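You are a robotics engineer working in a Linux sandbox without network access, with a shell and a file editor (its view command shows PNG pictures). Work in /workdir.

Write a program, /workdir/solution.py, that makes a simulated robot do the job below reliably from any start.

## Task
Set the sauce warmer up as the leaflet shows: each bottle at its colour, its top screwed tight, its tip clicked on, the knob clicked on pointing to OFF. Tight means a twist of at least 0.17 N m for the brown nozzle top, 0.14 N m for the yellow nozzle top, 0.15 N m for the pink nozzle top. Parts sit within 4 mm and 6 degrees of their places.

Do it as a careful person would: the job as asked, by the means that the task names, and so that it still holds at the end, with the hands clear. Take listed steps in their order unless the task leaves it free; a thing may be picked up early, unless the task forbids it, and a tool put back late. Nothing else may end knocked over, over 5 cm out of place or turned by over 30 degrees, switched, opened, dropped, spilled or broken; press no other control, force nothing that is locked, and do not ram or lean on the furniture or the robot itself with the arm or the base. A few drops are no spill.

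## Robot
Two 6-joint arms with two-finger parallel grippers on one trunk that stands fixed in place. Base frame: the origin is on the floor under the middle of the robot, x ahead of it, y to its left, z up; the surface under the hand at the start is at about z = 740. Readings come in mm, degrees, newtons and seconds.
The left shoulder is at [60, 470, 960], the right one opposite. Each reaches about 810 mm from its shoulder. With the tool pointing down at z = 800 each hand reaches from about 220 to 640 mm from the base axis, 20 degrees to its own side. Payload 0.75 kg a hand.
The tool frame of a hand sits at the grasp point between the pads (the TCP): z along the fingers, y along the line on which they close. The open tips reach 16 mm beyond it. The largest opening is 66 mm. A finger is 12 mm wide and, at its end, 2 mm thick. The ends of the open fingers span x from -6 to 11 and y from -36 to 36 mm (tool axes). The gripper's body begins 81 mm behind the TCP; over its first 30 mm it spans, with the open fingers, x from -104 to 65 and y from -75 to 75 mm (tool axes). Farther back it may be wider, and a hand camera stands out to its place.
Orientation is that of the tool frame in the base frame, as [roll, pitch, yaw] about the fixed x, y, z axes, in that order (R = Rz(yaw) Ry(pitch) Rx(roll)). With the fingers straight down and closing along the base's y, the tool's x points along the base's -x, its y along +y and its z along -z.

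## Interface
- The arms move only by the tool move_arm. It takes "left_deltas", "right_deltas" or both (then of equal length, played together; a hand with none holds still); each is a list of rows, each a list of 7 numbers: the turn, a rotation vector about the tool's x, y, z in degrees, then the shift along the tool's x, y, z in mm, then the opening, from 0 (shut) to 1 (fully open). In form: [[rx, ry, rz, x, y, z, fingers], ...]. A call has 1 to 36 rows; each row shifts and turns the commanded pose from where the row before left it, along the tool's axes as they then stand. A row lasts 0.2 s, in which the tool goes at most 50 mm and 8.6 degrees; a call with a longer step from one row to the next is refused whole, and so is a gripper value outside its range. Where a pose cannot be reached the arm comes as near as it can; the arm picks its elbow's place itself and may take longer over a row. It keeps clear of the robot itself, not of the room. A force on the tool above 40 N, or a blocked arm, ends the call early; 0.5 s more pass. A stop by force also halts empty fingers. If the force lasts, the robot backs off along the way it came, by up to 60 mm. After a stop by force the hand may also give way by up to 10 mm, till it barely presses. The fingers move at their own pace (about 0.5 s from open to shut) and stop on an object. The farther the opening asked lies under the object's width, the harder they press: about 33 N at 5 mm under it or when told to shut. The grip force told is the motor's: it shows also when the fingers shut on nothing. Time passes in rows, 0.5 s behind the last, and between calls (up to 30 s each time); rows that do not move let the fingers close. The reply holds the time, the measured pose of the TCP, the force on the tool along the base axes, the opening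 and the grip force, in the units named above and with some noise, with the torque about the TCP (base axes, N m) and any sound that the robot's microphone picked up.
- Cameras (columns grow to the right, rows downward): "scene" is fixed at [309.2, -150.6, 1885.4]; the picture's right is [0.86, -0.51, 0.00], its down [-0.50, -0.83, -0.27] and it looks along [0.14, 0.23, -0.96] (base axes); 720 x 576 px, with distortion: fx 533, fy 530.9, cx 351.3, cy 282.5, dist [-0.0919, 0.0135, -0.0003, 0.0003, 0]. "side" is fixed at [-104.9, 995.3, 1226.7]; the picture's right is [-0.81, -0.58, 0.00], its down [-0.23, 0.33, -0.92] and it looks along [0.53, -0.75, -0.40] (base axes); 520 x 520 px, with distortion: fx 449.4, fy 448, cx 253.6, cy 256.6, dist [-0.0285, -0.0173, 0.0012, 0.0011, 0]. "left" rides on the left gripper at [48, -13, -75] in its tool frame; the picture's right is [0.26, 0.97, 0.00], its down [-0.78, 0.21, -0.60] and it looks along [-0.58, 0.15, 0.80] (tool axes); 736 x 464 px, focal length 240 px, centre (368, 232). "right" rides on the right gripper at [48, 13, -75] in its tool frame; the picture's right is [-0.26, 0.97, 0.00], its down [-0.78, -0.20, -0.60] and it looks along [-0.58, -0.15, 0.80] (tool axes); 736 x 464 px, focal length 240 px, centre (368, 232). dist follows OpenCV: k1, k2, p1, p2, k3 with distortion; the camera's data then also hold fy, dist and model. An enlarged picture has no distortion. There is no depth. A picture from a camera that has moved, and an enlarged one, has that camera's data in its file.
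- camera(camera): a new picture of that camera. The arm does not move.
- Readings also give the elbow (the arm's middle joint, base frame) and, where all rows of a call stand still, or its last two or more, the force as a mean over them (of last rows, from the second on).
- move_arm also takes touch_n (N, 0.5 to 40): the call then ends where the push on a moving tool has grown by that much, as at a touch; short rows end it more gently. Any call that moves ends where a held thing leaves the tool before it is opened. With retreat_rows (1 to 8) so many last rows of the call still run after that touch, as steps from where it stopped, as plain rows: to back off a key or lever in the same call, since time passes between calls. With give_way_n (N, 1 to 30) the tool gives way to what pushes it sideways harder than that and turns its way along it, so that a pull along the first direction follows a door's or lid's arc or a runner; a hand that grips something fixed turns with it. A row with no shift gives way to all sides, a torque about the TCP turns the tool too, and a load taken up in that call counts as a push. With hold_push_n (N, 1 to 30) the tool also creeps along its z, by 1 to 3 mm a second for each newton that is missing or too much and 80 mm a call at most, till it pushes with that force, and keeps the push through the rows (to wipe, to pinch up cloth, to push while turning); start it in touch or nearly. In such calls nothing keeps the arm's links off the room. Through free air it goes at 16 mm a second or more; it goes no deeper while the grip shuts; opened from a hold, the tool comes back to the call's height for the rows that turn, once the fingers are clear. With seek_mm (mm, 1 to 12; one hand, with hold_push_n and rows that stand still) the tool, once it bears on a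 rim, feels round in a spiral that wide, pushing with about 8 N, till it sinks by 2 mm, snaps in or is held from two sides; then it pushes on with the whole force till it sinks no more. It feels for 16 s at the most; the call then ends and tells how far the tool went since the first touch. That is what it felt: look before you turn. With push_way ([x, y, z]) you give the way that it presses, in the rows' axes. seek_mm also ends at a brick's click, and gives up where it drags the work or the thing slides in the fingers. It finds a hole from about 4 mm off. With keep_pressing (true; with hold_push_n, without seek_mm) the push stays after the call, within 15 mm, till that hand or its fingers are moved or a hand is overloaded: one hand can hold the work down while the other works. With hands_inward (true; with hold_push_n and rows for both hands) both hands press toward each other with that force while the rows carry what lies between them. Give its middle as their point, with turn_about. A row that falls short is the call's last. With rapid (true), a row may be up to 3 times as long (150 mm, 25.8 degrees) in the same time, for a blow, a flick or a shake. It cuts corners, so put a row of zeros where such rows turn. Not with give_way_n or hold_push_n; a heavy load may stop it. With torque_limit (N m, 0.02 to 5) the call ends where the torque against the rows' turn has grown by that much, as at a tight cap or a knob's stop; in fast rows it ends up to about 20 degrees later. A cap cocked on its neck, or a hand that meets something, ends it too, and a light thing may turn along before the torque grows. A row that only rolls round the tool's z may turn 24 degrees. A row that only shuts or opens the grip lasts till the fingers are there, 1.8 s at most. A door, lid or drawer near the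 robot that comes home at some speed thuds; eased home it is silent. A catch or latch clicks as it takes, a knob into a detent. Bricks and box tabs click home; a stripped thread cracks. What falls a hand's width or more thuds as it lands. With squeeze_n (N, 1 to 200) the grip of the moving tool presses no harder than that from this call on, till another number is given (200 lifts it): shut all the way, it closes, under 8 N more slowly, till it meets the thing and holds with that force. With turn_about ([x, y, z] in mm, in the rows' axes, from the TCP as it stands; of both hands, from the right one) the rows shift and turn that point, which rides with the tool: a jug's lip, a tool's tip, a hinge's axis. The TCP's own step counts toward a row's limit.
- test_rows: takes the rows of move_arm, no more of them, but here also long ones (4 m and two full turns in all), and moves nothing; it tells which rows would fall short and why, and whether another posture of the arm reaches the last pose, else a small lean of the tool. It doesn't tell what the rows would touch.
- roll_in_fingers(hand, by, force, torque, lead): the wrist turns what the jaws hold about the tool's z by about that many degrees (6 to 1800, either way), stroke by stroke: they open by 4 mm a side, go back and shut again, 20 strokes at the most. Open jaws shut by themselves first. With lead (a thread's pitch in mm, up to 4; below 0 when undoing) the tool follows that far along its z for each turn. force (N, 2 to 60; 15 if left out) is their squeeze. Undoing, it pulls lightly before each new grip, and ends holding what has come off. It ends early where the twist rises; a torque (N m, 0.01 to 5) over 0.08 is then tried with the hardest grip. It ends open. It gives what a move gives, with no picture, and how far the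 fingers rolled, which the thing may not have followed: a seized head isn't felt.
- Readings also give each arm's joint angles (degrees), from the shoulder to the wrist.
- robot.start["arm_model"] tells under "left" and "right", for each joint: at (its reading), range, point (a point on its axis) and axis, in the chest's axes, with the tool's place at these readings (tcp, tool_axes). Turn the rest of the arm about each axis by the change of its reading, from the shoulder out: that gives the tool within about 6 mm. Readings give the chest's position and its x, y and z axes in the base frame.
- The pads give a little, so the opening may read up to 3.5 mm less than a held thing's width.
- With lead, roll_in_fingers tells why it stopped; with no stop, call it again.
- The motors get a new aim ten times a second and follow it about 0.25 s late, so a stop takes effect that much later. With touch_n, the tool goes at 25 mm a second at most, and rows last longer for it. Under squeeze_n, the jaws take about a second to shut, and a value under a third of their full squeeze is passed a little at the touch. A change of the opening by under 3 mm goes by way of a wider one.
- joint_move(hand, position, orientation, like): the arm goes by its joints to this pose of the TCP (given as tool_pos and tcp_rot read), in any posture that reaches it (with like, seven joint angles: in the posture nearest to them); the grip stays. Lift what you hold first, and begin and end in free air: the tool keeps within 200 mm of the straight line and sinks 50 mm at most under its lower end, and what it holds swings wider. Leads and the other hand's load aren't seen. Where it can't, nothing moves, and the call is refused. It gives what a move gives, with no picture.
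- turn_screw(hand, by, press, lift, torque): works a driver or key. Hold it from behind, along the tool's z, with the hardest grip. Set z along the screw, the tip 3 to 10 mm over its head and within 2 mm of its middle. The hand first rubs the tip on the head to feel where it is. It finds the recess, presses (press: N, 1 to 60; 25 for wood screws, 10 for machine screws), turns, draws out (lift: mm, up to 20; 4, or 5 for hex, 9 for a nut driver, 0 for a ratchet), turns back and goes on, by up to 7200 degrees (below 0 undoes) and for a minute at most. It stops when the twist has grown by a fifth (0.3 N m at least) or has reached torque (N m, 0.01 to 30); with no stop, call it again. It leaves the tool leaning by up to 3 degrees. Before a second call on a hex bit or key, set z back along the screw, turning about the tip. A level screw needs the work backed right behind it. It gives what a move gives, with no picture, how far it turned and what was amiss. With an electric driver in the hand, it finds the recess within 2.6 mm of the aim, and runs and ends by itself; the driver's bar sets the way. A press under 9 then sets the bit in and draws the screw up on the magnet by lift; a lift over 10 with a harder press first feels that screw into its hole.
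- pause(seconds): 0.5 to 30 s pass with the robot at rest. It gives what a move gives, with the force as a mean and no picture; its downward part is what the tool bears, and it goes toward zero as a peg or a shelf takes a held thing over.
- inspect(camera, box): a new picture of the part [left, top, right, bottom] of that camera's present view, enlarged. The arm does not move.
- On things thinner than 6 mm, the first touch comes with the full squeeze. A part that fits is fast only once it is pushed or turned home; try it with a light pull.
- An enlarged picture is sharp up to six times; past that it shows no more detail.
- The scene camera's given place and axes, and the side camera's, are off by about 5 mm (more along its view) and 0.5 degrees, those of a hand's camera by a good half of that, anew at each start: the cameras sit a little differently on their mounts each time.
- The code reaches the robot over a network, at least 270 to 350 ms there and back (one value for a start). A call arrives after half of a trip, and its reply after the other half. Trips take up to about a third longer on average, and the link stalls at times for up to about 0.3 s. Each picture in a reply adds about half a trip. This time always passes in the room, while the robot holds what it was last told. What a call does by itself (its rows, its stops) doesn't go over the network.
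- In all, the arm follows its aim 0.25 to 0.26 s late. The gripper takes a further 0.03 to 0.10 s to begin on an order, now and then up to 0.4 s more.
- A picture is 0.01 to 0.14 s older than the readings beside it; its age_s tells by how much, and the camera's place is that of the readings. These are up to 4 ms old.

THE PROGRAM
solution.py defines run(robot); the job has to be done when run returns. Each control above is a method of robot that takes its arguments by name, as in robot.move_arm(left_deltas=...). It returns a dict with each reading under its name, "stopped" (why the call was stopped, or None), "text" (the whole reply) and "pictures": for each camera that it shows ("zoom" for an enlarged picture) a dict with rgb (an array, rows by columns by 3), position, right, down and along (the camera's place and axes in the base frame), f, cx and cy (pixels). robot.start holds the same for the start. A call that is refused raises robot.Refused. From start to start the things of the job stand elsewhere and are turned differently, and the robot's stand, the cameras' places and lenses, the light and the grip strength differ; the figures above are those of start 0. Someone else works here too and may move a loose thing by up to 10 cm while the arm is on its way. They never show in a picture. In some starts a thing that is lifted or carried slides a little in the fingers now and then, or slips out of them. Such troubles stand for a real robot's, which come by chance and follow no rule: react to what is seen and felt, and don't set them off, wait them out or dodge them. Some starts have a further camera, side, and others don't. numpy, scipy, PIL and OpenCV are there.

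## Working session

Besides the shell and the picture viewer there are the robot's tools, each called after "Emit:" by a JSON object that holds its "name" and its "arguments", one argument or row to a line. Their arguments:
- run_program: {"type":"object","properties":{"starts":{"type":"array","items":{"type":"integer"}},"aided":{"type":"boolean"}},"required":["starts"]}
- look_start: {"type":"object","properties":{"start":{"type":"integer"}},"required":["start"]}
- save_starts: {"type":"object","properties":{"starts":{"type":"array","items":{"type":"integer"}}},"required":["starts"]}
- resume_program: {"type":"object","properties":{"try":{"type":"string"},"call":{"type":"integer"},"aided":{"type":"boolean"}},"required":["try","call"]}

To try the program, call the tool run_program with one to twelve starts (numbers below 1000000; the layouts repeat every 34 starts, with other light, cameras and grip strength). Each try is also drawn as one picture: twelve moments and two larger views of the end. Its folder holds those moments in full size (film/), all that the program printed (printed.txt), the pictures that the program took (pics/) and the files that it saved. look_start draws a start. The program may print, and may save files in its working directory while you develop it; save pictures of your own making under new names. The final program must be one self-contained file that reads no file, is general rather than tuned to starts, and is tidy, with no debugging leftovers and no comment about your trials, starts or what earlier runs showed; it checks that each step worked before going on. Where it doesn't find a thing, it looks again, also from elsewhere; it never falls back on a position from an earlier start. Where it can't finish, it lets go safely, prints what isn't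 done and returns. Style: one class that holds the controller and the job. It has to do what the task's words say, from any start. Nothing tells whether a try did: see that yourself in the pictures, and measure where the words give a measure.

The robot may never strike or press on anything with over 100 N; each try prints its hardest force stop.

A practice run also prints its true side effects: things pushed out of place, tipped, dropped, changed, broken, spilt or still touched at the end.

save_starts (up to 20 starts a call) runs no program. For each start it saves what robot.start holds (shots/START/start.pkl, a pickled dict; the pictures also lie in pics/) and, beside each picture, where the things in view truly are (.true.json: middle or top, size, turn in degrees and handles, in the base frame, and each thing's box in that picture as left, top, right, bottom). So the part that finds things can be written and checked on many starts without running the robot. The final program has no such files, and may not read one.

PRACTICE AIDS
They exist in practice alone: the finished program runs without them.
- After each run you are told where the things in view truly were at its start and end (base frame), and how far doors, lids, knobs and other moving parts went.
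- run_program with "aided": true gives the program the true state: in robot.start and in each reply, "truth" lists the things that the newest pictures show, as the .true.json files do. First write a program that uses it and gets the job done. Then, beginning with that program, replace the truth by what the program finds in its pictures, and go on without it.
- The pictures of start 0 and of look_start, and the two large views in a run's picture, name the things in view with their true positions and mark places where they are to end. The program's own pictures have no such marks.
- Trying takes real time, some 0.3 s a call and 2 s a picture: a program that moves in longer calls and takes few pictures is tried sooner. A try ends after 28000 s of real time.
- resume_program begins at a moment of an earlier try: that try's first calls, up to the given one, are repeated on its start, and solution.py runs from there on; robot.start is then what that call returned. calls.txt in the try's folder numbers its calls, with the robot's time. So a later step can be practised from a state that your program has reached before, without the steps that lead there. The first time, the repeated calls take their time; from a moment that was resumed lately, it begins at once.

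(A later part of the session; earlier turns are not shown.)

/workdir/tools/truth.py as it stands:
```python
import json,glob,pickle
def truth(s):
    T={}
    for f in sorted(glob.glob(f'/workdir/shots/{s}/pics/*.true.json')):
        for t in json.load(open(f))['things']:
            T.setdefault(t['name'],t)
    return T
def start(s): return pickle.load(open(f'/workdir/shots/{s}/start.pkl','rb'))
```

View /workdir/view/a.png

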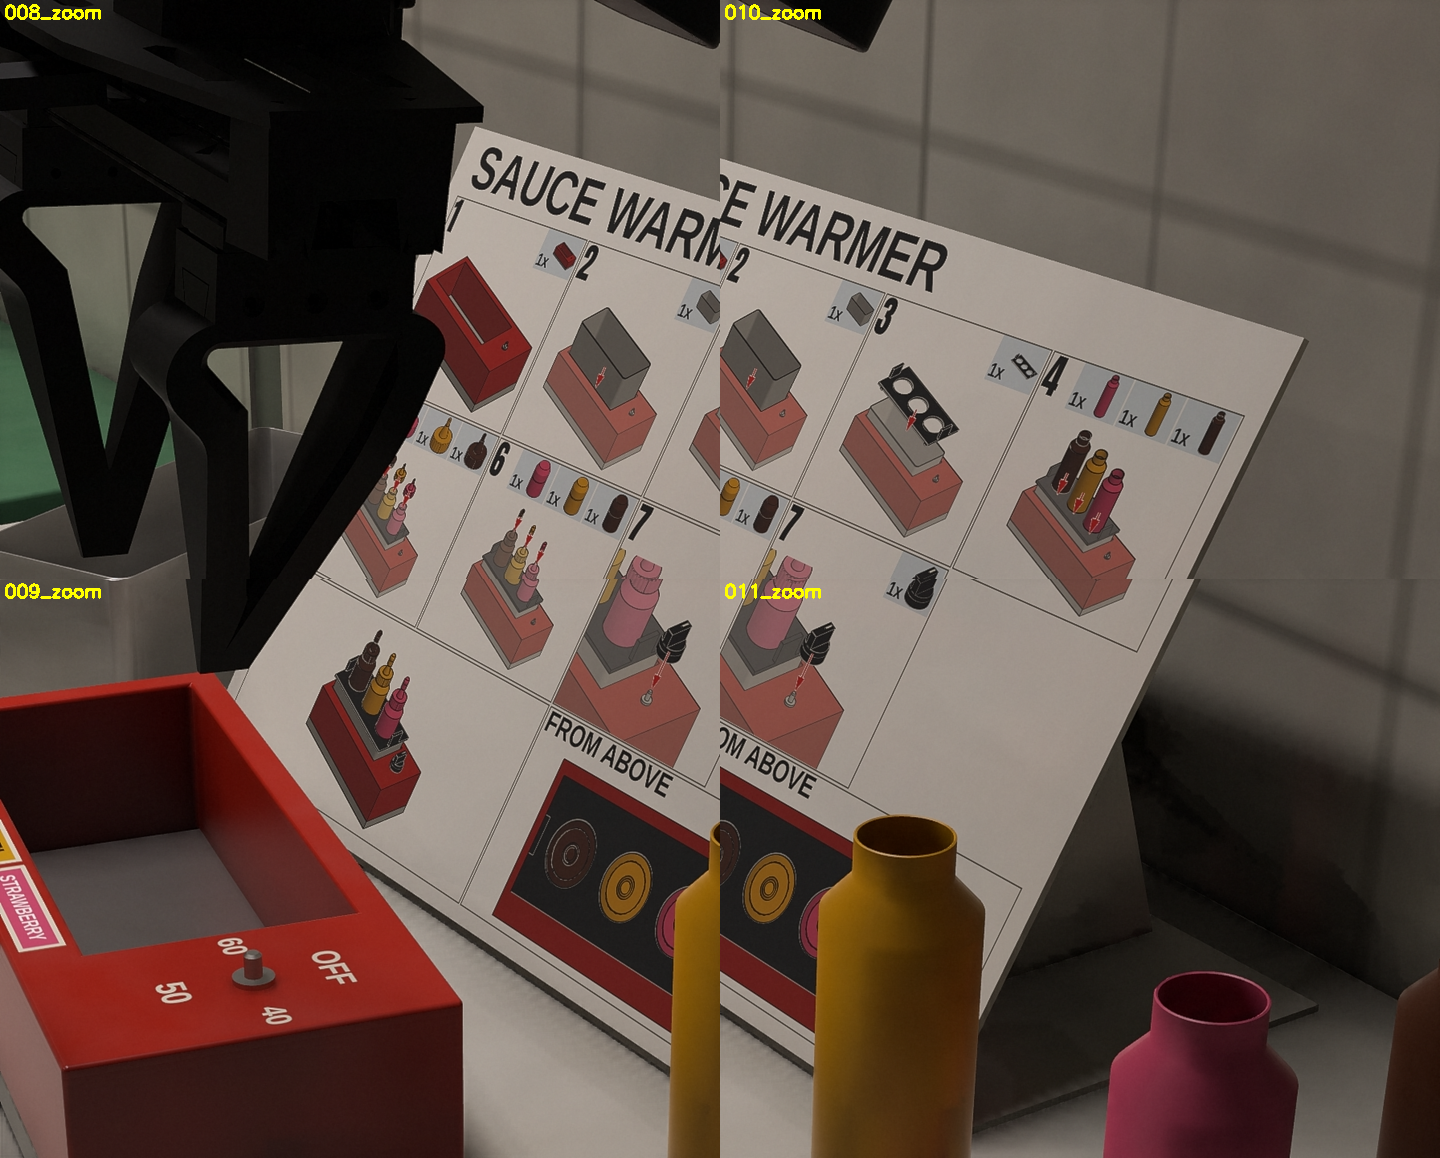

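View /workdir/view/b.png

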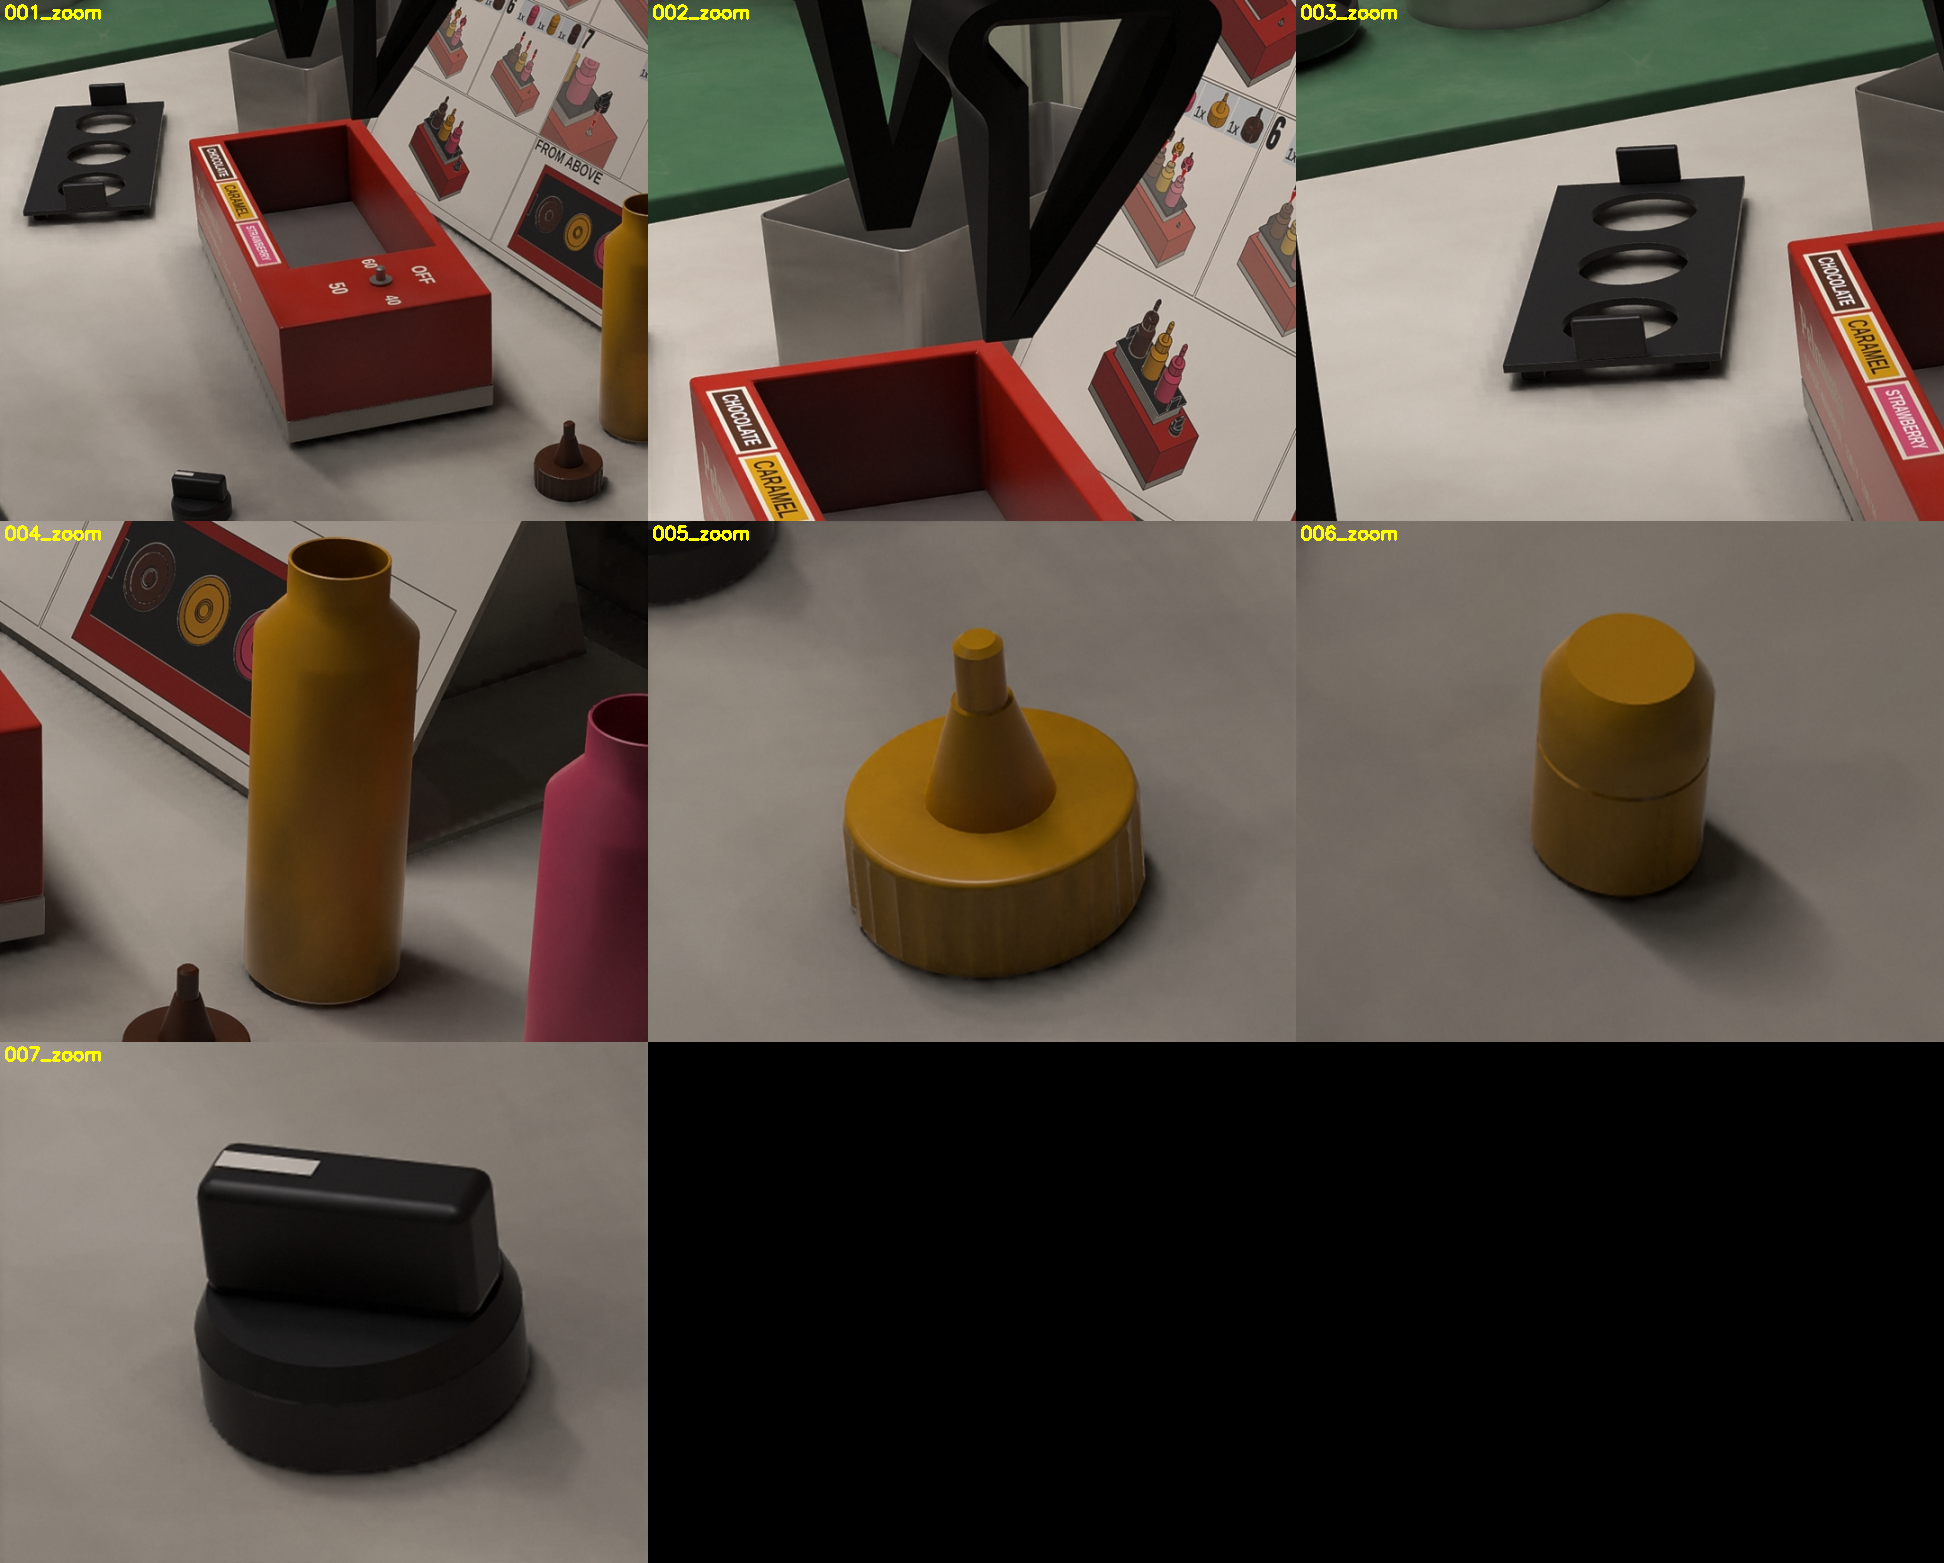

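```bash
cd /workdir; cat > solution.py <<'E'
import numpy as np, cv2, pickle, time, os, sys
from scipy.spatial.transform import Rotation as Rot
def run(robot):
    print(os.getcwd(), os.path.exists('/workdir/tools'), os.cpu_count())
    t=time.time()
    def show(tag,r):
        print(tag,'real %.1f'%(time.time()-t),r['clock'],r['left_tool_pos'],r['left_tcp_rot'],r['left_wrist_force'],r['left_torque'],r['left_opening'],r['stopped'],list(r.get('pictures',{})))
    show('start',robot.start)
    r=robot.move_arm(left_deltas=[[0,0,0,0,0,0,1]]); show('zero',r); print(r['text']); print(list(r))
    for i in range(2):
        r=robot.move_arm(left_deltas=[[0,0,0,0,0,0,1]]); show('zero',r)
    for d in ([20,0,0],[-20,0,0],[0,20,0],[0,-20,0],[0,0,20],[0,0,-20]):
        r=robot.move_arm(left_deltas=[[0,0,0,*d,1]]*2); show(str(d),r)
        r=robot.pause(seconds=1); show('   pause',r)
    for ax in range(3):
      for sg in (1,-1):
        for i in range(6):
            d=[0,0,0];d[ax]=sg*1.5
            r=robot.move_arm(left_deltas=[[0,0,0,*d,1]]); show(str(d),r)
    r=robot.camera(camera='left'); print(r['text'],list(r),time.time()-t)
    r=robot.inspect(camera='left',box=[245,80,490,234]); print(r['text'],list(r),time.time()-t,{k:(v if k!='rgb' else v.shape) for k,v in r['pictures']['zoom'].items()})
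    r=robot.test_rows(left_deltas=[[0,0,0,-400,0,0,1]]); print(r['text'],list(r),time.time()-t)
E
python3 -c "
import sys; sys.path.insert(0,'tools')
from truth import *
import numpy as np
L=np.array([60,470]);R=np.array([60,-470])
for s in range(34):
    T=truth(s);h=T['warmer housing'];c=np.array(h['centre'][:2]);a=np.radians(h['yaw']);u=np.array([np.cos(a),np.sin(a)])
    n=lambda p,S:int(np.linalg.norm(np.array(p[:2])-S))
    print(s,'L',[n(c+u*k,L) for k in (-104,-34,36,120)],'R',[n(c+u*k,R) for k in (-104,-34,36,120)],'pan',n(T['water pan']['centre'],L),'plate',n(T['bottle plate']['centre'],L),'far',[(k[:2]+k.split()[-1],min(n(t['centre'],L),n(t['centre'],R))) for k,t in T.items() if k.split()[-1] in('bottle','top','cap','knob') and min(n(t['centre'],L),n(t['centre'],R))>640])
"
```

```text
0 L [460, 491, 530, 584] R [864, 803, 744, 675] pan 548 plate 348 far [('brbottle', 642), ('yebottle', 664)]
1 L [417, 452, 494, 552] R [876, 816, 758, 692] pan 483 plate 235 far [('pibottle', 649), ('brcap', 651)]
2 L [491, 527, 569, 626] R [846, 788, 732, 668] pan 561 plate 317 far [('pibottle', 705)]
3 L [470, 520, 574, 643] R [777, 724, 673, 616] pan 560 plate 306 far [('brbottle', 653), ('brcap', 691)]
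4 L [504, 536, 575, 628] R [828, 767, 707, 638] pan 441 plate 266 far [('brbottle', 684), ('yebottle', 695)]
5 L [472, 506, 548, 604] R [781, 716, 653, 579] pan 536 plate 347 far []
6 L [501, 544, 593, 656] R [802, 746, 694, 635] pan 497 plate 310 far []
7 L [520, 561, 607, 668] R [808, 753, 699, 640] pan 474 plate 287 far [('brbottle', 703)]
8 L [514, 553, 599, 659] R [776, 716, 658, 593] pan 481 plate 292 far [('brcap', 687)]
9 L [463, 493, 529, 582] R [904, 845, 788, 722] pan 561 plate 353 far [('brbottle', 672)]
10 L [523, 570, 620, 686] R [738, 681, 626, 565] pan 486 plate 314 far [('picap', 684)]
11 L [512, 531, 557, 598] R [935, 873, 812, 742] pan 647 plate 461 far [('yebottle', 749), ('pibottle', 693), ('brcap', 650), ('pitop', 641), ('picap', 672)]
12 L [432, 456, 489, 538] R [883, 819, 755, 681] pan 478 plate 324 far [('brbottle', 693), ('yebottle', 657)]
13 L [491, 530, 576, 636] R [907, 857, 810, 758] pan 605 plate 390 far [('brbottle', 670), ('yebottle', 763), ('pibottle', 727)]
14 L [502, 539, 581, 639] R [866, 810, 757, 697] pan 448 plate 267 far [('brbottle', 670), ('yebottle', 657)]
15 L [535, 561, 594, 641] R [881, 820, 762, 694] pan 540 plate 376 far [('yebottle', 701), ('brtop', 663)]
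16 L [466, 506, 552, 613] R [883, 830, 780, 724] pan 554 plate 250 far [('yecap', 652), ('picap', 690)]
17 L [492, 505, 526, 563] R [897, 830, 764, 686] pan 542 plate 292 far [('brbottle', 693), ('yebottle', 656)]
18 L [485, 526, 573, 636] R [794, 736, 680, 616] pan 476 plate 296 far [('picap', 674)]
19 L [577, 522, 471, 417] R [718, 763, 812, 874] pan 481 plate 235 far [('brbottle', 654)]
20 L [519, 535, 559, 597] R [954, 892, 832, 761] pan 572 plate 370 far [('yebottle', 685), ('pibottle', 687)]
21 L [466, 488, 518, 564] R [909, 847, 785, 713] pan 523 plate 333 far [('pibottle', 649)]
22 L [485, 510, 542, 589] R [910, 850, 790, 721] pan 568 plate 374 far [('yebottle', 674)]
23 L [491, 529, 574, 634] R [793, 733, 675, 608] pan 628 plate 377 far [('pibottle', 679), ('yecap', 645)]
24 L [384, 415, 456, 512] R [871, 807, 745, 672] pan 533 plate 281 far [('brbottle', 688), ('yebottle', 657)]
25 L [474, 503, 539, 590] R [910, 851, 794, 729] pan 612 plate 393 far [('yebottle', 677)]
26 L [463, 479, 504, 545] R [886, 819, 753, 675] pan 609 plate 374 far [('brbottle', 683), ('yebottle', 679)]
27 L [546, 490, 437, 380] R [821, 779, 741, 701] pan 570 plate 336 far [('brbottle', 646), ('pibottle', 693)]
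28 L [491, 536, 587, 652] R [782, 727, 673, 614] pan 522 plate 291 far []
29 L [426, 453, 488, 539] R [867, 803, 739, 665] pan 561 plate 341 far [('brbottle', 686)]
30 L [542, 575, 614, 668] R [882, 827, 774, 715] pan 617 plate 281 far [('brcap', 663), ('picap', 661)]
31 L [494, 536, 584, 646] R [780, 721, 665, 601] pan 524 plate 297 far [('brcap', 651), ('picap', 672)]
32 L [489, 508, 536, 580] R [945, 884, 824, 754] pan 595 plate 403 far [('yebottle', 723), ('pibottle', 746)]
33 L [512, 540, 576, 627] R [845, 783, 722, 653] pan 523 plate 307 far []
```

Emit:
{"name": "run_program", "arguments": {
  "starts": [0]
}}

```text
start 0: the program ran to its end; ended at 64 s after 54 calls; force stops 0; side effects: none; picture: runs/004_start0/film.png
truly, at the start (base frame, mm): warmer housing middle [480.0, 181.0, 788.0], turned -91.0 degrees; water pan middle [602.0, 556.0, 782.0], turned -104.0 degrees; bottle plate middle [396.0, 563.0, 757.0], turned -94.0 degrees; brown squeeze bottle middle [605.0, -130.0, 814.0], turned 21.0 degrees; yellow squeeze bottle middle [568.0, -42.0, 814.0], turned 8.0 degrees; pink squeeze bottle middle [497.0, -132.0, 814.0], turned -178.0 degrees; brown nozzle top middle [483.0, -60.0, 761.0], turned -94.0 degrees; brown tip cap middle [259.0, -49.0, 749.0], turned 19.0 degrees; yellow nozzle top middle [367.0, -36.0, 761.0], turned 70.0 degrees; yellow tip cap middle [407.0, -311.0, 749.0], turned -104.0 degrees; pink nozzle top middle [505.0, -207.0, 761.0], turned -98.0 degrees; pink tip cap middle [347.0, 275.0, 749.0], turned 74.0 degrees; thermostat knob middle [337.0, 138.0, 753.0], turned 79.0 degrees; leaflet middle [721.0, 179.0, 873.0], turned -90.0 degrees
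truly, at the end (base frame, mm): warmer housing middle [480.0, 181.0, 788.0], turned -91.0 degrees; water pan middle [602.0, 556.0, 782.0], turned -104.0 degrees; bottle plate middle [396.0, 563.0, 757.0], turned -94.0 degrees; brown squeeze bottle middle [605.0, -130.0, 814.0], turned 21.0 degrees; yellow squeeze bottle middle [568.0, -42.0, 814.0], turned 8.0 degrees; pink squeeze bottle middle [497.0, -132.0, 814.0], turned -178.0 degrees; brown nozzle top middle [483.0, -60.0, 761.0], turned -94.0 degrees; brown tip cap middle [259.0, -49.0, 749.0], turned 19.0 degrees; yellow nozzle top middle [367.0, -36.0, 761.0], turned 70.0 degrees; yellow tip cap middle [407.0, -311.0, 749.0], turned -104.0 degrees; pink nozzle top middle [505.0, -207.0, 761.0], turned -98.0 degrees; pink tip cap middle [347.0, 275.0, 749.0], turned 74.0 degrees; thermostat knob middle [337.0, 138.0, 753.0], turned 79.0 degrees; leaflet middle [721.0, 179.0, 873.0], turned -90.0 degrees
al 25.6 47.0 [385.8, 164.6, 980.4] [179.2, -1.0, 179.9] [-6.5, 6.9, -5.6] [-0.11, -0.16, -0.04] 66.0 None []
[0, -1.5, 0] real 26.9 48.0 [385.8, 163.0, 981.6] [179.4, -0.9, 179.9] [-7.3, 7.2, -5.5] [-0.18, -0.21, -0.03] 66.0 None []
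[0, -1.5, 0] real 27.7 49.1 [386.0, 161.2, 983.7] [179.5, -0.7, 179.9] [-9.4, 9.8, -5.9] [-0.27, -0.25, -0.01] 66.0 None []
[0, 0, 1.5] real 28.5 50.2 [385.8, 160.8, 983.9] [179.6, -0.6, 179.9] [-3.7, 5.4, -1.9] [0.02, 0.01, -0.02] 66.0 None []
[0, 0, 1.5] real 29.2 51.3 [385.5, 160.5, 983.7] [179.6, -0.6, 179.9] [-2.0, 2.3, 0.1] [0.16, 0.16, -0.01] 66.0 None []
[0, 0, 1.5] real 29.8 52.4 [386.3, 160.0, 983.7] [179.7, -0.4, 179.9] [2.2, -1.5, 4.5] [0.25, 0.26, -0.06] 66.0 None []
[0, 0, 1.5] real 30.9 53.5 [386.5, 159.4, 982.6] [179.9, -0.3, 179.9] [2.6, -2.0, 4.7] [0.23, 0.23, -0.02] 66.0 None []
[0, 0, 1.5] real 31.4 54.7 [386.7, 159.1, 982.4] [179.9, -0.3, 179.9] [3.3, -2.1, 4.9] [0.27, 0.26, -0.03] 66.0 None []
[0, 0, 1.5] real 32.1 55.8 [386.2, 159.6, 980.4] [179.9, -0.3, 179.9] [3.5, -4.1, 6.0] [0.27, 0.24, 0.0] 66.0 None []
[0, 0, -1.5] real 32.6 56.8 [386.1, 159.7, 980.1] [179.8, -0.3, 179.9] [0.3, 0.3, 1.0] [0.08, 0.07, 0.0] 66.0 None []
[0, 0, -1.5] real 33.2 57.9 [386.1, 159.7, 980.0] [179.8, -0.4, 179.9] [-3.0, 2.9, -2.3] [-0.22, -0.26, -0.02] 66.0 None []
[0, 0, -1.5] real 34.3 59.0 [385.8, 160.1, 980.1] [179.7, -0.5, 179.9] [-6.1, 4.8, -3.4] [-0.25, -0.26, -0.03] 66.0 None []
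[0, 0, -1.5] real 34.9 60.1 [385.4, 160.7, 980.1] [179.6, -0.6, 179.9] [-9.0, 8.8, -6.2] [-0.2, -0.24, 0.01] 66.0 None []
[0, 0, -1.5] real 35.6 61.2 [385.2, 161.0, 980.7] [179.4, -0.8, 179.9] [-8.6, 8.0, -5.9] [-0.2, -0.27, 0.0] 66.0 None []
[0, 0, -1.5] real 36.2 62.3 [385.0, 161.0, 981.5] [179.4, -0.8, 179.9] [-7.7, 8.6, -6.0] [-0.22, -0.26, -0.06] 66.0 None []
taken ['stopped', 'text', 'taken', 'pictures'] 37.02444124221802
3.00 times; it has an f, cx and cy of its own ['stopped', 'text', '3.00 times; it has an f, cx and cy of its own', 'pictures'] 37.96722674369812 {'position': array([ 338.2,  147.6, 1057. ]), 'right': array([-0.2531,  0.9673,  0.0135]), 'down': array([0.7842, 0.197 , 0.5884]), 'along': array([ 0.5665,  0.1596, -0.8084]), 'f': 720.7, 'cx': 369.5, 'cy': 457.3, 'age_s': 0.039, 'rgb': (464, 736, 3)}
left hand would fall short: row 1 (row 1: the arm is stretched; short by 258.0 mm and 0.0 degrees; no clear posture reaches the last pose from here) ['stopped', 'text', 'left hand would fall short', 'pictures'] 38.6220498085022
```

```bash
cd /workdir; head -70 runs/004_start0/printed.txt | sed 's/66.0 None \[\]//' | cut -c1-260; ls runs/004_start0/pics
```

```text
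/workdir/runs/004_start0 True 2
start real 0.0 0.0 [386.3, 159.7, 983.5] [179.5, -0.6, 179.9] [0.7, -0.4, -0.2] [0.03, 0.01, -0.02] 66.0 None ['scene', 'right', 'left', 'side']
zero real 0.6 1.5 [386.7, 159.3, 983.2] [179.7, -0.5, 179.9] [7.0, -6.2, 4.1] [0.32, 0.2, -0.01] 
clock: 1.5
left_tool_pos: [386.7, 159.3, 983.2]
left_tcp_rot: [179.7, -0.5, 179.9]
left_wrist_force: [7.0, -6.2, 4.1]
left_mean force: [6.67, -6.79, 4.48]
left_torque: [0.32, 0.2, -0.01]
left_opening: 66.0
left_gripper_force: 0.0
left_joint angles: [43.5, 19.3, 0.0, 78.4, 0.1, 82.9, 43.4]
left_elbow: [172.9, 362.9, 1222.9]
right_tool_pos: [314.5, -162.6, 1056.2]
right_tcp_rot: [-179.5, -0.5, 180.0]
right_wrist_force: [-1.6, -1.9, -1.8]
right_mean force: [-2.06, -1.84, -1.67]
right_torque: [0.08, -0.19, -0.02]
right_opening: 66.0
right_gripper_force: 0.0
right_joint angles: [50.3, 8.2, 0.0, 80.3, 0.1, 92.2, 50.2]
right_elbow: [125.0, -392.0, 1248.1]
left joints allow a turn about the tool's z of: [210.0, -130.0]
chest position: [-0.1, 0.2, 960.0]
chest axes: [[1.0, 0.0, 0.0], [0.0, 1.0, 0.0], [0.0, 0.0, 1.0]]
['stopped', 'text', 'clock', 'left_tool_pos', 'left_tcp_rot', 'left_wrist_force', 'left_mean force', 'left_torque', 'left_opening', 'left_gripper_force', 'left_joint angles', 'left_elbow', 'right_tool_pos', 'right_tcp_rot', 'right_wrist_force', 'right_mean for
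zero real 1.1 2.5 [386.6, 159.4, 983.0] [179.6, -0.5, 179.9] [5.9, -5.5, 3.4] [0.34, 0.23, 0.0] 
zero real 1.6 3.6 [386.1, 159.4, 982.8] [179.6, -0.5, 179.9] [5.7, -5.5, 3.6] [0.26, 0.17, 0.02] 
[20, 0, 0] real 2.2 4.9 [348.7, 159.1, 976.8] [178.7, -1.3, 179.9] [10.7, -11.5, 1.8] [0.26, 0.23, -0.05] 
   pause real 2.9 6.8 [347.9, 159.4, 976.7] [178.7, -1.4, 179.9] [10.5, -10.1, 1.4] [0.22, 0.2, -0.04] 
[-20, 0, 0] real 3.9 8.1 [383.2, 160.8, 986.1] [179.8, -0.4, 180.0] [-10.3, 11.0, -5.0] [-0.22, -0.26, 0.03] 
   pause real 4.7 9.9 [384.2, 160.9, 986.5] [179.8, -0.3, 180.0] [-10.2, 9.4, -4.2] [-0.21, -0.25, 0.03] 
[0, 20, 0] real 5.4 11.2 [386.7, 198.6, 976.2] [178.9, -1.5, -180.0] [12.0, -9.9, 2.7] [0.24, 0.23, 0.01] 
   pause real 6.2 13.1 [386.5, 199.8, 976.0] [178.8, -1.5, -180.0] [11.4, -9.3, 1.9] [0.31, 0.25, 0.04] 
[0, -20, 0] real 7.2 14.5 [385.4, 163.7, 987.1] [179.8, -0.4, 179.9] [-10.5, 10.3, -4.6] [-0.2, -0.29, -0.05] 
   pause real 8.0 16.3 [385.4, 162.2, 987.0] [179.8, -0.3, 179.9] [-8.9, 10.2, -3.9] [-0.24, -0.28, -0.07] 
[0, 0, 20] real 8.7 17.6 [386.6, 160.8, 952.3] [-180.0, -0.1, 179.8] [1.8, -1.6, 5.3] [0.24, 0.2, -0.02] 
   pause real 9.5 19.4 [386.0, 161.2, 950.7] [-180.0, -0.2, 179.8] [1.0, 1.1, 3.4] [0.23, 0.25, -0.06] 
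[0, 0, -20] real 10.7 20.8 [384.7, 161.9, 973.7] [178.7, -1.5, 179.9] [-2.5, 2.5, -6.0] [-0.21, -0.24, -0.01] 
   pause real 11.4 22.6 [384.9, 161.6, 974.9] [178.8, -1.4, 179.9] [-0.2, 1.3, -5.1] [-0.18, -0.21, -0.04] 
[1.5, 0, 0] real 12.0 23.7 [384.8, 161.3, 975.3] [178.8, -1.4, 179.9] [-2.7, 4.0, -6.5] [-0.26, -0.28, -0.03] 
[1.5, 0, 0] real 12.5 24.8 [384.6, 160.6, 975.9] [178.9, -1.4, 179.9] [1.1, 0.6, -3.8] [-0.22, -0.27, -0.02] 
[1.5, 0, 0] real 13.6 25.9 [383.5, 159.6, 975.8] [178.9, -1.3, 179.9] [11.1, -10.0, 2.0] [0.07, 0.06, -0.01] 
[1.5, 0, 0] real 14.2 27.1 [383.2, 159.8, 975.7] [178.8, -1.4, 179.9] [11.9, -11.2, 1.9] [0.09, 0.06, -0.01] 
[1.5, 0, 0] real 14.7 28.1 [380.9, 159.6, 975.9] [178.7, -1.5, 179.9] [12.9, -11.5, 3.1] [0.22, 0.18, -0.01] 
[1.5, 0, 0] real 15.2 29.2 [379.4, 160.3, 976.3] [178.7, -1.5, -180.0] [12.8, -10.9, 3.1] [0.2, 0.22, -0.02] 
[-1.5, 0, 0] real 16.0 30.3 [379.1, 160.2, 976.4] [178.8, -1.4, 180.0] [9.1, -9.4, 1.9] [0.23, 0.29, 0.03] 
[-1.5, 0, 0] real 17.0 31.4 [379.5, 160.6, 976.5] [178.8, -1.4, 180.0] [-1.1, -0.7, -2.9] [0.08, 0.06, 0.02] 
[-1.5, 0, 0] real 17.5 32.7 [380.4, 160.7, 977.8] [178.9, -1.3, -179.9] [-5.3, 3.8, -6.1] [-0.1, -0.11, 0.07] 
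[-1.5, 0, 0] real 18.0 33.8 [381.7, 159.7, 979.5] [179.1, -1.0, -179.9] [-7.0, 4.7, -6.4] [-0.21, -0.24, 0.05] 
[-1.5, 0, 0] real 18.5 35.0 [383.1, 159.3, 981.5] [179.4, -0.8, -180.0] [-8.4, 6.6, -5.8] [-0.23, -0.29, 0.01] 
[-1.5, 0, 0] real 19.0 36.0 [384.8, 160.1, 982.8] [179.5, -0.7, -180.0] [-10.1, 7.8, -5.5] [-0.22, -0.28, 0.06] 
[0, 1.5, 0] real 19.9 37.1 [385.2, 160.2, 983.0] [179.5, -0.7, -180.0] [-6.2, 5.2, -3.9] [-0.19, -0.19, 0.03] 
[0, 1.5, 0] real 20.4 38.2 [385.9, 160.6, 983.1] [179.5, -0.6, -180.0] [-0.2, -1.6, -1.2] [-0.15, -0.13, 0.01] 
[0, 1.5, 0] real 21.0 39.3 [386.5, 162.6, 982.2] [179.4, -0.8, 180.0] [7.5, -8.6, 4.0] [0.1, 0.07, 0.02] 
[0, 1.5, 0] real 21.6 40.4 [386.9, 163.5, 981.7] [179.3, -0.9, 180.0] [8.5, -7.9, 2.7] [0.14, 0.17, 0.04] 
[0, 1.5, 0] real 22.2 41.5 [386.3, 164.7, 979.9] [179.1, -1.1, 180.0] [9.5, -9.5, 3.8] [0.31, 0.28, 0.05] 
[0, 1.5, 0] real 23.1 42.6 [386.4, 165.9, 979.2] [179.1, -1.2, -179.9] [9.1, -9.9, 3.6] [0.29, 0.26, 0.06] 
[0, -1.5, 0] real 23.7 43.7 [386.4, 166.0, 979.2] [179.1, -1.2, -179.9] [4.0, -4.3, -0.4] [0.07, 0.08, 0.02] 
[0, -1.5, 0] real 24.3 44.8 [386.4, 166.1, 979.3] [179.1, -1.2, -179.9] [1.7, -0.5, -0.9] [0.14, 0.13, -0.03] 
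[0, -1.5, 0] real 24.9 45.9 [386.3, 165.8, 979.5] [179.1, -1.1, 180.0] [-0.9, 2.3, -3.7] [0.09, 0.06, -0.03] 
[0, -1.5, 0] real 25.6 47.0 [385.8, 164.6, 980.4] [179.2, -1.0, 179.9] [-6.5, 6.9, -5.6] [-0.11, -0.16, -0.04] 
[0, -1.5, 0] real 26.9 48.0 [385.8, 163.0, 981.6] [179.4, -0.9, 179.9] [-7.3, 7.2, -5.5] [-0.18, -0.21, -0.03] 
[0, -1.5, 0] real 27.7 49.1 [386.0, 161.2, 983.7] [179.5, -0.7, 179.9] [-9.4, 9.8, -5.9] [-0.27, -0.25, -0.01] 
[0, 0, 1.5] real 28.5 50.2 [385.8, 160.8, 983.9] [179.6, -0.6, 179.9] [-3.7, 5.4, -1.9] [0.02, 0.01, -0.02] 
[0, 0, 1.5] real 29.2 51.3 [385.5, 160.5, 983.7] [179.6, -0.6, 179.9] [-2.0, 2.3, 0.1] [0.16, 0.16, -0.01] 
[0, 0, 1.5] real 29.8 52.4 [386.3, 160.0, 983.7] [179.7, -0.4, 179.9] [2.2, -1.5, 4.5] [0.25, 0.26, -0.06] 
[0, 0, 1.5] real 30.9 53.5 [386.5, 159.4, 982.6] [179.9, -0.3, 179.9] [2.6, -2.0, 4.7] [0.23, 0.23, -0.02] 
[0, 0, 1.5] real 31.4 54.7 [386.7, 159.1, 982.4] [179.9, -0.3, 179.9] [3.3, -2.1, 4.9] [0.27, 0.26, -0.03] 
[0, 0, 1.5] real 32.1 55.8 [386.2, 159.6, 980.4] [179.9, -0.3, 179.9] [3.5, -4.1, 6.0] [0.27, 0.24, 0.0] 
000_left.json
000_left.png
000_right.json
000_right.png
000_scene.json
000_scene.png
000_side.json
000_side.png
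062_left.json
062_left.png
063_zoom.json
063_zoom.png
```

```bash
cd /workdir; cat > tools/boxfit.py <<'E'
import sys; sys.path.insert(0,'/workdir/tools')
from truth import *
import numpy as np
from scipy.spatial.transform import Rotation as Rot
from scipy.optimize import least_squares
def rev(prof):
    a=np.linspace(0,2*np.pi,48)
    return np.vstack([np.c_[r*np.cos(a),r*np.sin(a),a*0+z] for r,z in prof])
def bx(x,y,z0,z1): return np.array([[i*x/2,j*y/2,z] for i in(-1,1) for j in(-1,1) for z in(z0,z1)])
M={'top':rev([(20,0),(20,15),(3,42)]),'cap':rev([(7,0),(7,15.5),(5,19)]),'bottle':rev([(26,1),(26,122),(16.5,149)]),
'knob':np.vstack([rev([(17,0),(17,10)]),bx(10,30,14,26)]),'housing':bx(310,132,0,84),'pan':bx(221,91,0,84),'plate':bx(232,98,8,13)}
def proj(p,X,e=np.zeros(6)):
    R=Rot.from_rotvec(e[:3]).as_matrix()@np.c_[p['right'],p['down'],p['along']]
    X=(np.atleast_2d(X)-p['position']-e[3:])@R
    x=X[:,0]/X[:,2];y=X[:,1]/X[:,2]
    if 'dist' in p:
        k1,k2,p1,p2,k3=p['dist'];r=x*x+y*y;g=1+k1*r+k2*r*r+k3*r**3
        x,y=x*g+2*p1*x*y+p2*(r+2*x*x),y*g+p1*(r+2*y*y)+2*p2*x*y
    return np.c_[p['f']*x+p['cx'],p.get('fy',p['f'])*y+p['cy']]
def fit(p,things):
    H,W=p['rgb'].shape[:2];obs=[]
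    for t in things:
        k=t['name'].split()[-1]
        if 'box' not in t or k not in M: continue
        X=Rot.from_euler('z',t['yaw'],degrees=True).apply(M[k])+[*t['centre'][:2],740]
        b=t['box']
        if b[0]<=0 or b[1]<=0 or b[2]>=W-1 or b[3]>=H-1: continue
        obs.append((X,np.array(b),1 if k in('top','cap','bottle','knob') else .4))
    def res(e):
        return np.concatenate([w*(np.r_[proj(p,X,e).min(0),proj(p,X,e).max(0)]-b) for X,b,w in obs]+[e[3:]/50])
    r=least_squares(res,np.zeros(6),loss='soft_l1',x_scale=[.01]*3+[1]*3)
    return r.x,len(obs),np.median(abs(r.fun))
if __name__=='__main__':
  np.set_printoptions(precision=1,suppress=True,linewidth=200)
  for s in range(34):
    d=start(s);out=[]
    for c in ('left','right'):
        p=d['pictures'][c]
        e,n,m=fit(p,json.load(open(f'shots/{s}/pics/000_{c}.true.json'))['things'])
        tcp=np.array(d[c+'_tool_pos']); dt=Rot.from_rotvec(e[:3]).apply(tcp-p['position'])+p['position']+e[3:]-tcp
        v=tcp[:2]-[60,470 if c=='left' else -470];a=np.arctan2(v[1],v[0]);Z=Rot.from_euler('z',-a)
        out.append(f"{c} n{n:2d} {m:.1f} rot(rad,tan,z) {np.array2string(Z.apply(np.degrees(e[:3])),formatter={'all':lambda x:'%5.1f'%x})} tcp {np.array2string(Z.apply(dt),formatter={'all':lambda x:'%5.1f'%x})}")
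    print('%2d'%s,*out)
E
python3 tools/boxfit.py
```

```text
 0 left n 9 0.6 rot(rad,tan,z) [  1.4  -0.6  -2.7] tcp [ -1.0  -6.8  -3.0] right n 7 0.4 rot(rad,tan,z) [ -2.1   0.4  -0.5] tcp [  6.9  -4.2  -0.0]
 1 left n 9 0.4 rot(rad,tan,z) [ -0.1  -1.3  -0.6] tcp [  0.5  -4.9   1.5] right n 9 0.3 rot(rad,tan,z) [ -0.2   0.1  -2.7] tcp [  0.5  -4.7  -1.5]
 2 left n 9 0.3 rot(rad,tan,z) [ -3.5  -1.3   0.7] tcp [ -1.8  -5.7   0.3] right n10 0.3 rot(rad,tan,z) [ -2.2   0.8  -0.4] tcp [  9.8  -2.8   6.2]
 3 left n 8 1.7 rot(rad,tan,z) [ 16.4  -5.2  -0.9] tcp [ -6.1 -58.4 -19.0] right n 8 0.3 rot(rad,tan,z) [  2.2   2.5  -5.0] tcp [ -1.8  -0.1   3.1]
 4 left n10 0.3 rot(rad,tan,z) [  4.2   0.2  -3.2] tcp [  2.4   4.8  -1.0] right n 9 0.3 rot(rad,tan,z) [ -1.7   1.4  -1.8] tcp [  3.1   3.0  -0.9]
 5 left n11 0.5 rot(rad,tan,z) [ -3.4   0.9  -2.5] tcp [ -6.6  -0.1   6.6] right n 7 0.3 rot(rad,tan,z) [  0.7   1.9   0.8] tcp [  6.9 -10.4   6.8]
 6 left n 8 0.4 rot(rad,tan,z) [  1.8   1.0  -5.7] tcp [ -1.8  -1.4   4.9] right n 6 0.3 rot(rad,tan,z) [ -2.6   3.4  -0.0] tcp [ -0.1  -7.5   2.5]
 7 left n 8 0.4 rot(rad,tan,z) [ -1.1  -0.8   0.9] tcp [  0.1  -3.2  -0.5] right n10 0.3 rot(rad,tan,z) [  4.5  -0.1  -1.0] tcp [  3.6   1.0   4.1]
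 8 left n 6 0.5 rot(rad,tan,z) [  6.0  -1.0   1.9] tcp [  3.5  -9.0  -2.0] right n 7 0.2 rot(rad,tan,z) [  0.4  -1.0  -0.8] tcp [  5.8   5.0  -0.1]
 9 left n10 0.3 rot(rad,tan,z) [  1.8  -0.2  -2.4] tcp [ -3.2  -0.5  -1.8] right n 8 0.3 rot(rad,tan,z) [  0.1   1.1  -2.3] tcp [  0.2  -2.1  -0.5]
10 left n 9 0.3 rot(rad,tan,z) [  1.5  -1.4  -3.1] tcp [  7.4  -1.9  -2.5] right n 9 0.3 rot(rad,tan,z) [ -4.1   1.0  -2.4] tcp [ -2.7   2.9   4.3]
11 left n11 0.4 rot(rad,tan,z) [ -0.8   0.6   1.4] tcp [  0.2   3.6   4.0] right n 9 0.2 rot(rad,tan,z) [  1.8  -1.2  -5.3] tcp [  3.3  -0.3   1.0]
12 left n11 0.9 rot(rad,tan,z) [  6.1  -2.5  -5.6] tcp [  1.1 -14.7   1.0] right n 7 0.1 rot(rad,tan,z) [  0.8  -2.8  -0.8] tcp [  5.6   4.8   1.3]
13 left n 7 0.3 rot(rad,tan,z) [ -3.2   1.5  -0.5] tcp [ -5.1   4.2   0.0] right n11 0.3 rot(rad,tan,z) [ -1.5  -0.9   1.6] tcp [  1.1   2.3  -1.0]
14 left n 8 0.5 rot(rad,tan,z) [  2.9  -6.9   2.2] tcp [-26.4 -25.9  -4.6] right n 8 0.3 rot(rad,tan,z) [ -4.2   0.0   1.6] tcp [  6.0  -4.8  -8.1]
15 left n 9 0.9 rot(rad,tan,z) [  2.5   0.9  -3.0] tcp [ -8.1  -4.7  -1.9] right n10 0.3 rot(rad,tan,z) [ -2.6  -0.1   1.9] tcp [ -0.7  -7.0  -0.1]
16 left n10 1.1 rot(rad,tan,z) [ -0.4  -3.1  -4.3] tcp [ -8.5 -10.4  -2.4] right n 9 0.4 rot(rad,tan,z) [  1.7   2.4  -0.5] tcp [ -3.1 -11.4   5.3]
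17 left n11 0.2 rot(rad,tan,z) [  1.9   2.1  -1.5] tcp [ -3.4   1.4   3.0] right n 9 0.3 rot(rad,tan,z) [ -0.2   1.5   0.3] tcp [  2.8  -6.4  -2.3]
18 left n 8 0.5 rot(rad,tan,z) [  5.1  -2.5   0.6] tcp [ -4.4  -9.5   1.6] right n10 0.2 rot(rad,tan,z) [  2.1   0.8  -1.5] tcp [ -3.1  -1.5   1.0]
19 left n 4 0.7 rot(rad,tan,z) [  9.9  -5.6  -3.1] tcp [-34.1 -19.9 -18.1] right n 8 0.3 rot(rad,tan,z) [ -2.2  -1.3  -1.7] tcp [  5.9   2.3   3.7]
20 left n 8 0.5 rot(rad,tan,z) [  1.2   0.4  -2.7] tcp [ -3.6   0.9  -0.5] right n10 0.5 rot(rad,tan,z) [  6.2   0.0  -2.8] tcp [  3.8   1.2   6.8]
21 left n 8 0.6 rot(rad,tan,z) [ -1.2   1.2  -2.3] tcp [ -5.5   3.6   2.2] right n 8 0.2 rot(rad,tan,z) [  0.7  -0.3  -2.9] tcp [ -3.6   5.6   3.3]
22 left n10 0.4 rot(rad,tan,z) [ -1.9  -0.8  -1.1] tcp [ -3.2  -8.1   1.0] right n 9 0.2 rot(rad,tan,z) [ -2.2   2.4  -2.1] tcp [ -0.8  -4.3   1.4]
23 left n 8 0.6 rot(rad,tan,z) [ -0.6  -2.5   3.2] tcp [-11.3  -7.5   0.3] right n 7 0.3 rot(rad,tan,z) [  0.7   1.4  -0.4] tcp [  1.0   1.7   4.0]
24 left n12 0.3 rot(rad,tan,z) [ -2.1   0.8   5.0] tcp [ -3.2  -2.2   1.2] right n 9 0.2 rot(rad,tan,z) [  2.1   2.1  -3.8] tcp [  6.1  -5.9   3.2]
25 left n10 2.1 rot(rad,tan,z) [  5.7  -4.6   2.3] tcp [-18.1 -25.8  -5.0] right n10 0.3 rot(rad,tan,z) [ -0.8  -1.9  -2.2] tcp [ -0.1   9.4   3.7]
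26 left n11 0.4 rot(rad,tan,z) [ -2.1  -0.2  -0.7] tcp [ -4.2  -2.9   3.1] right n 8 0.2 rot(rad,tan,z) [  5.2   0.6  -4.7] tcp [ -0.3   2.2   6.7]
27 left n 9 1.2 rot(rad,tan,z) [  2.4  -3.1  -1.4] tcp [-25.5 -17.8  -4.2] right n 9 0.3 rot(rad,tan,z) [  4.6   1.0  -0.9] tcp [ -8.1  -3.4   2.8]
28 left n 9 0.6 rot(rad,tan,z) [  2.1  -3.0  -1.7] tcp [  2.6 -11.3   0.6] right n10 0.3 rot(rad,tan,z) [ -1.6   2.6  -0.1] tcp [  4.7  -5.3  -3.0]
29 left n11 1.9 rot(rad,tan,z) [  3.8  -2.6  -0.3] tcp [-25.3 -20.9  -6.6] right n 9 0.3 rot(rad,tan,z) [  2.3  -1.4  -1.6] tcp [  5.6   4.4   0.8]
30 left n11 0.9 rot(rad,tan,z) [ -2.4  -0.4   0.9] tcp [-12.8   2.8   7.8] right n 9 0.3 rot(rad,tan,z) [  0.0   0.5  -0.4] tcp [  2.2  -4.5  -2.8]
31 left n 7 0.2 rot(rad,tan,z) [ -2.0   2.4   1.9] tcp [ -6.6   6.6   6.2] right n 5 0.2 rot(rad,tan,z) [  1.6   2.2   4.0] tcp [  1.5  -1.2   0.2]
32 left n10 0.6 rot(rad,tan,z) [  3.6  -1.4   2.5] tcp [-16.1  -7.8  -2.8] right n 8 0.4 rot(rad,tan,z) [ -1.0   1.9   1.2] tcp [ -0.4  -3.5   1.0]
33 left n10 0.3 rot(rad,tan,z) [  1.1  -1.6  -4.5] tcp [ -0.7  -8.3   1.8] right n 7 0.3 rot(rad,tan,z) [ -2.2   3.5   0.8] tcp [  1.5  -5.1   1.3]
```

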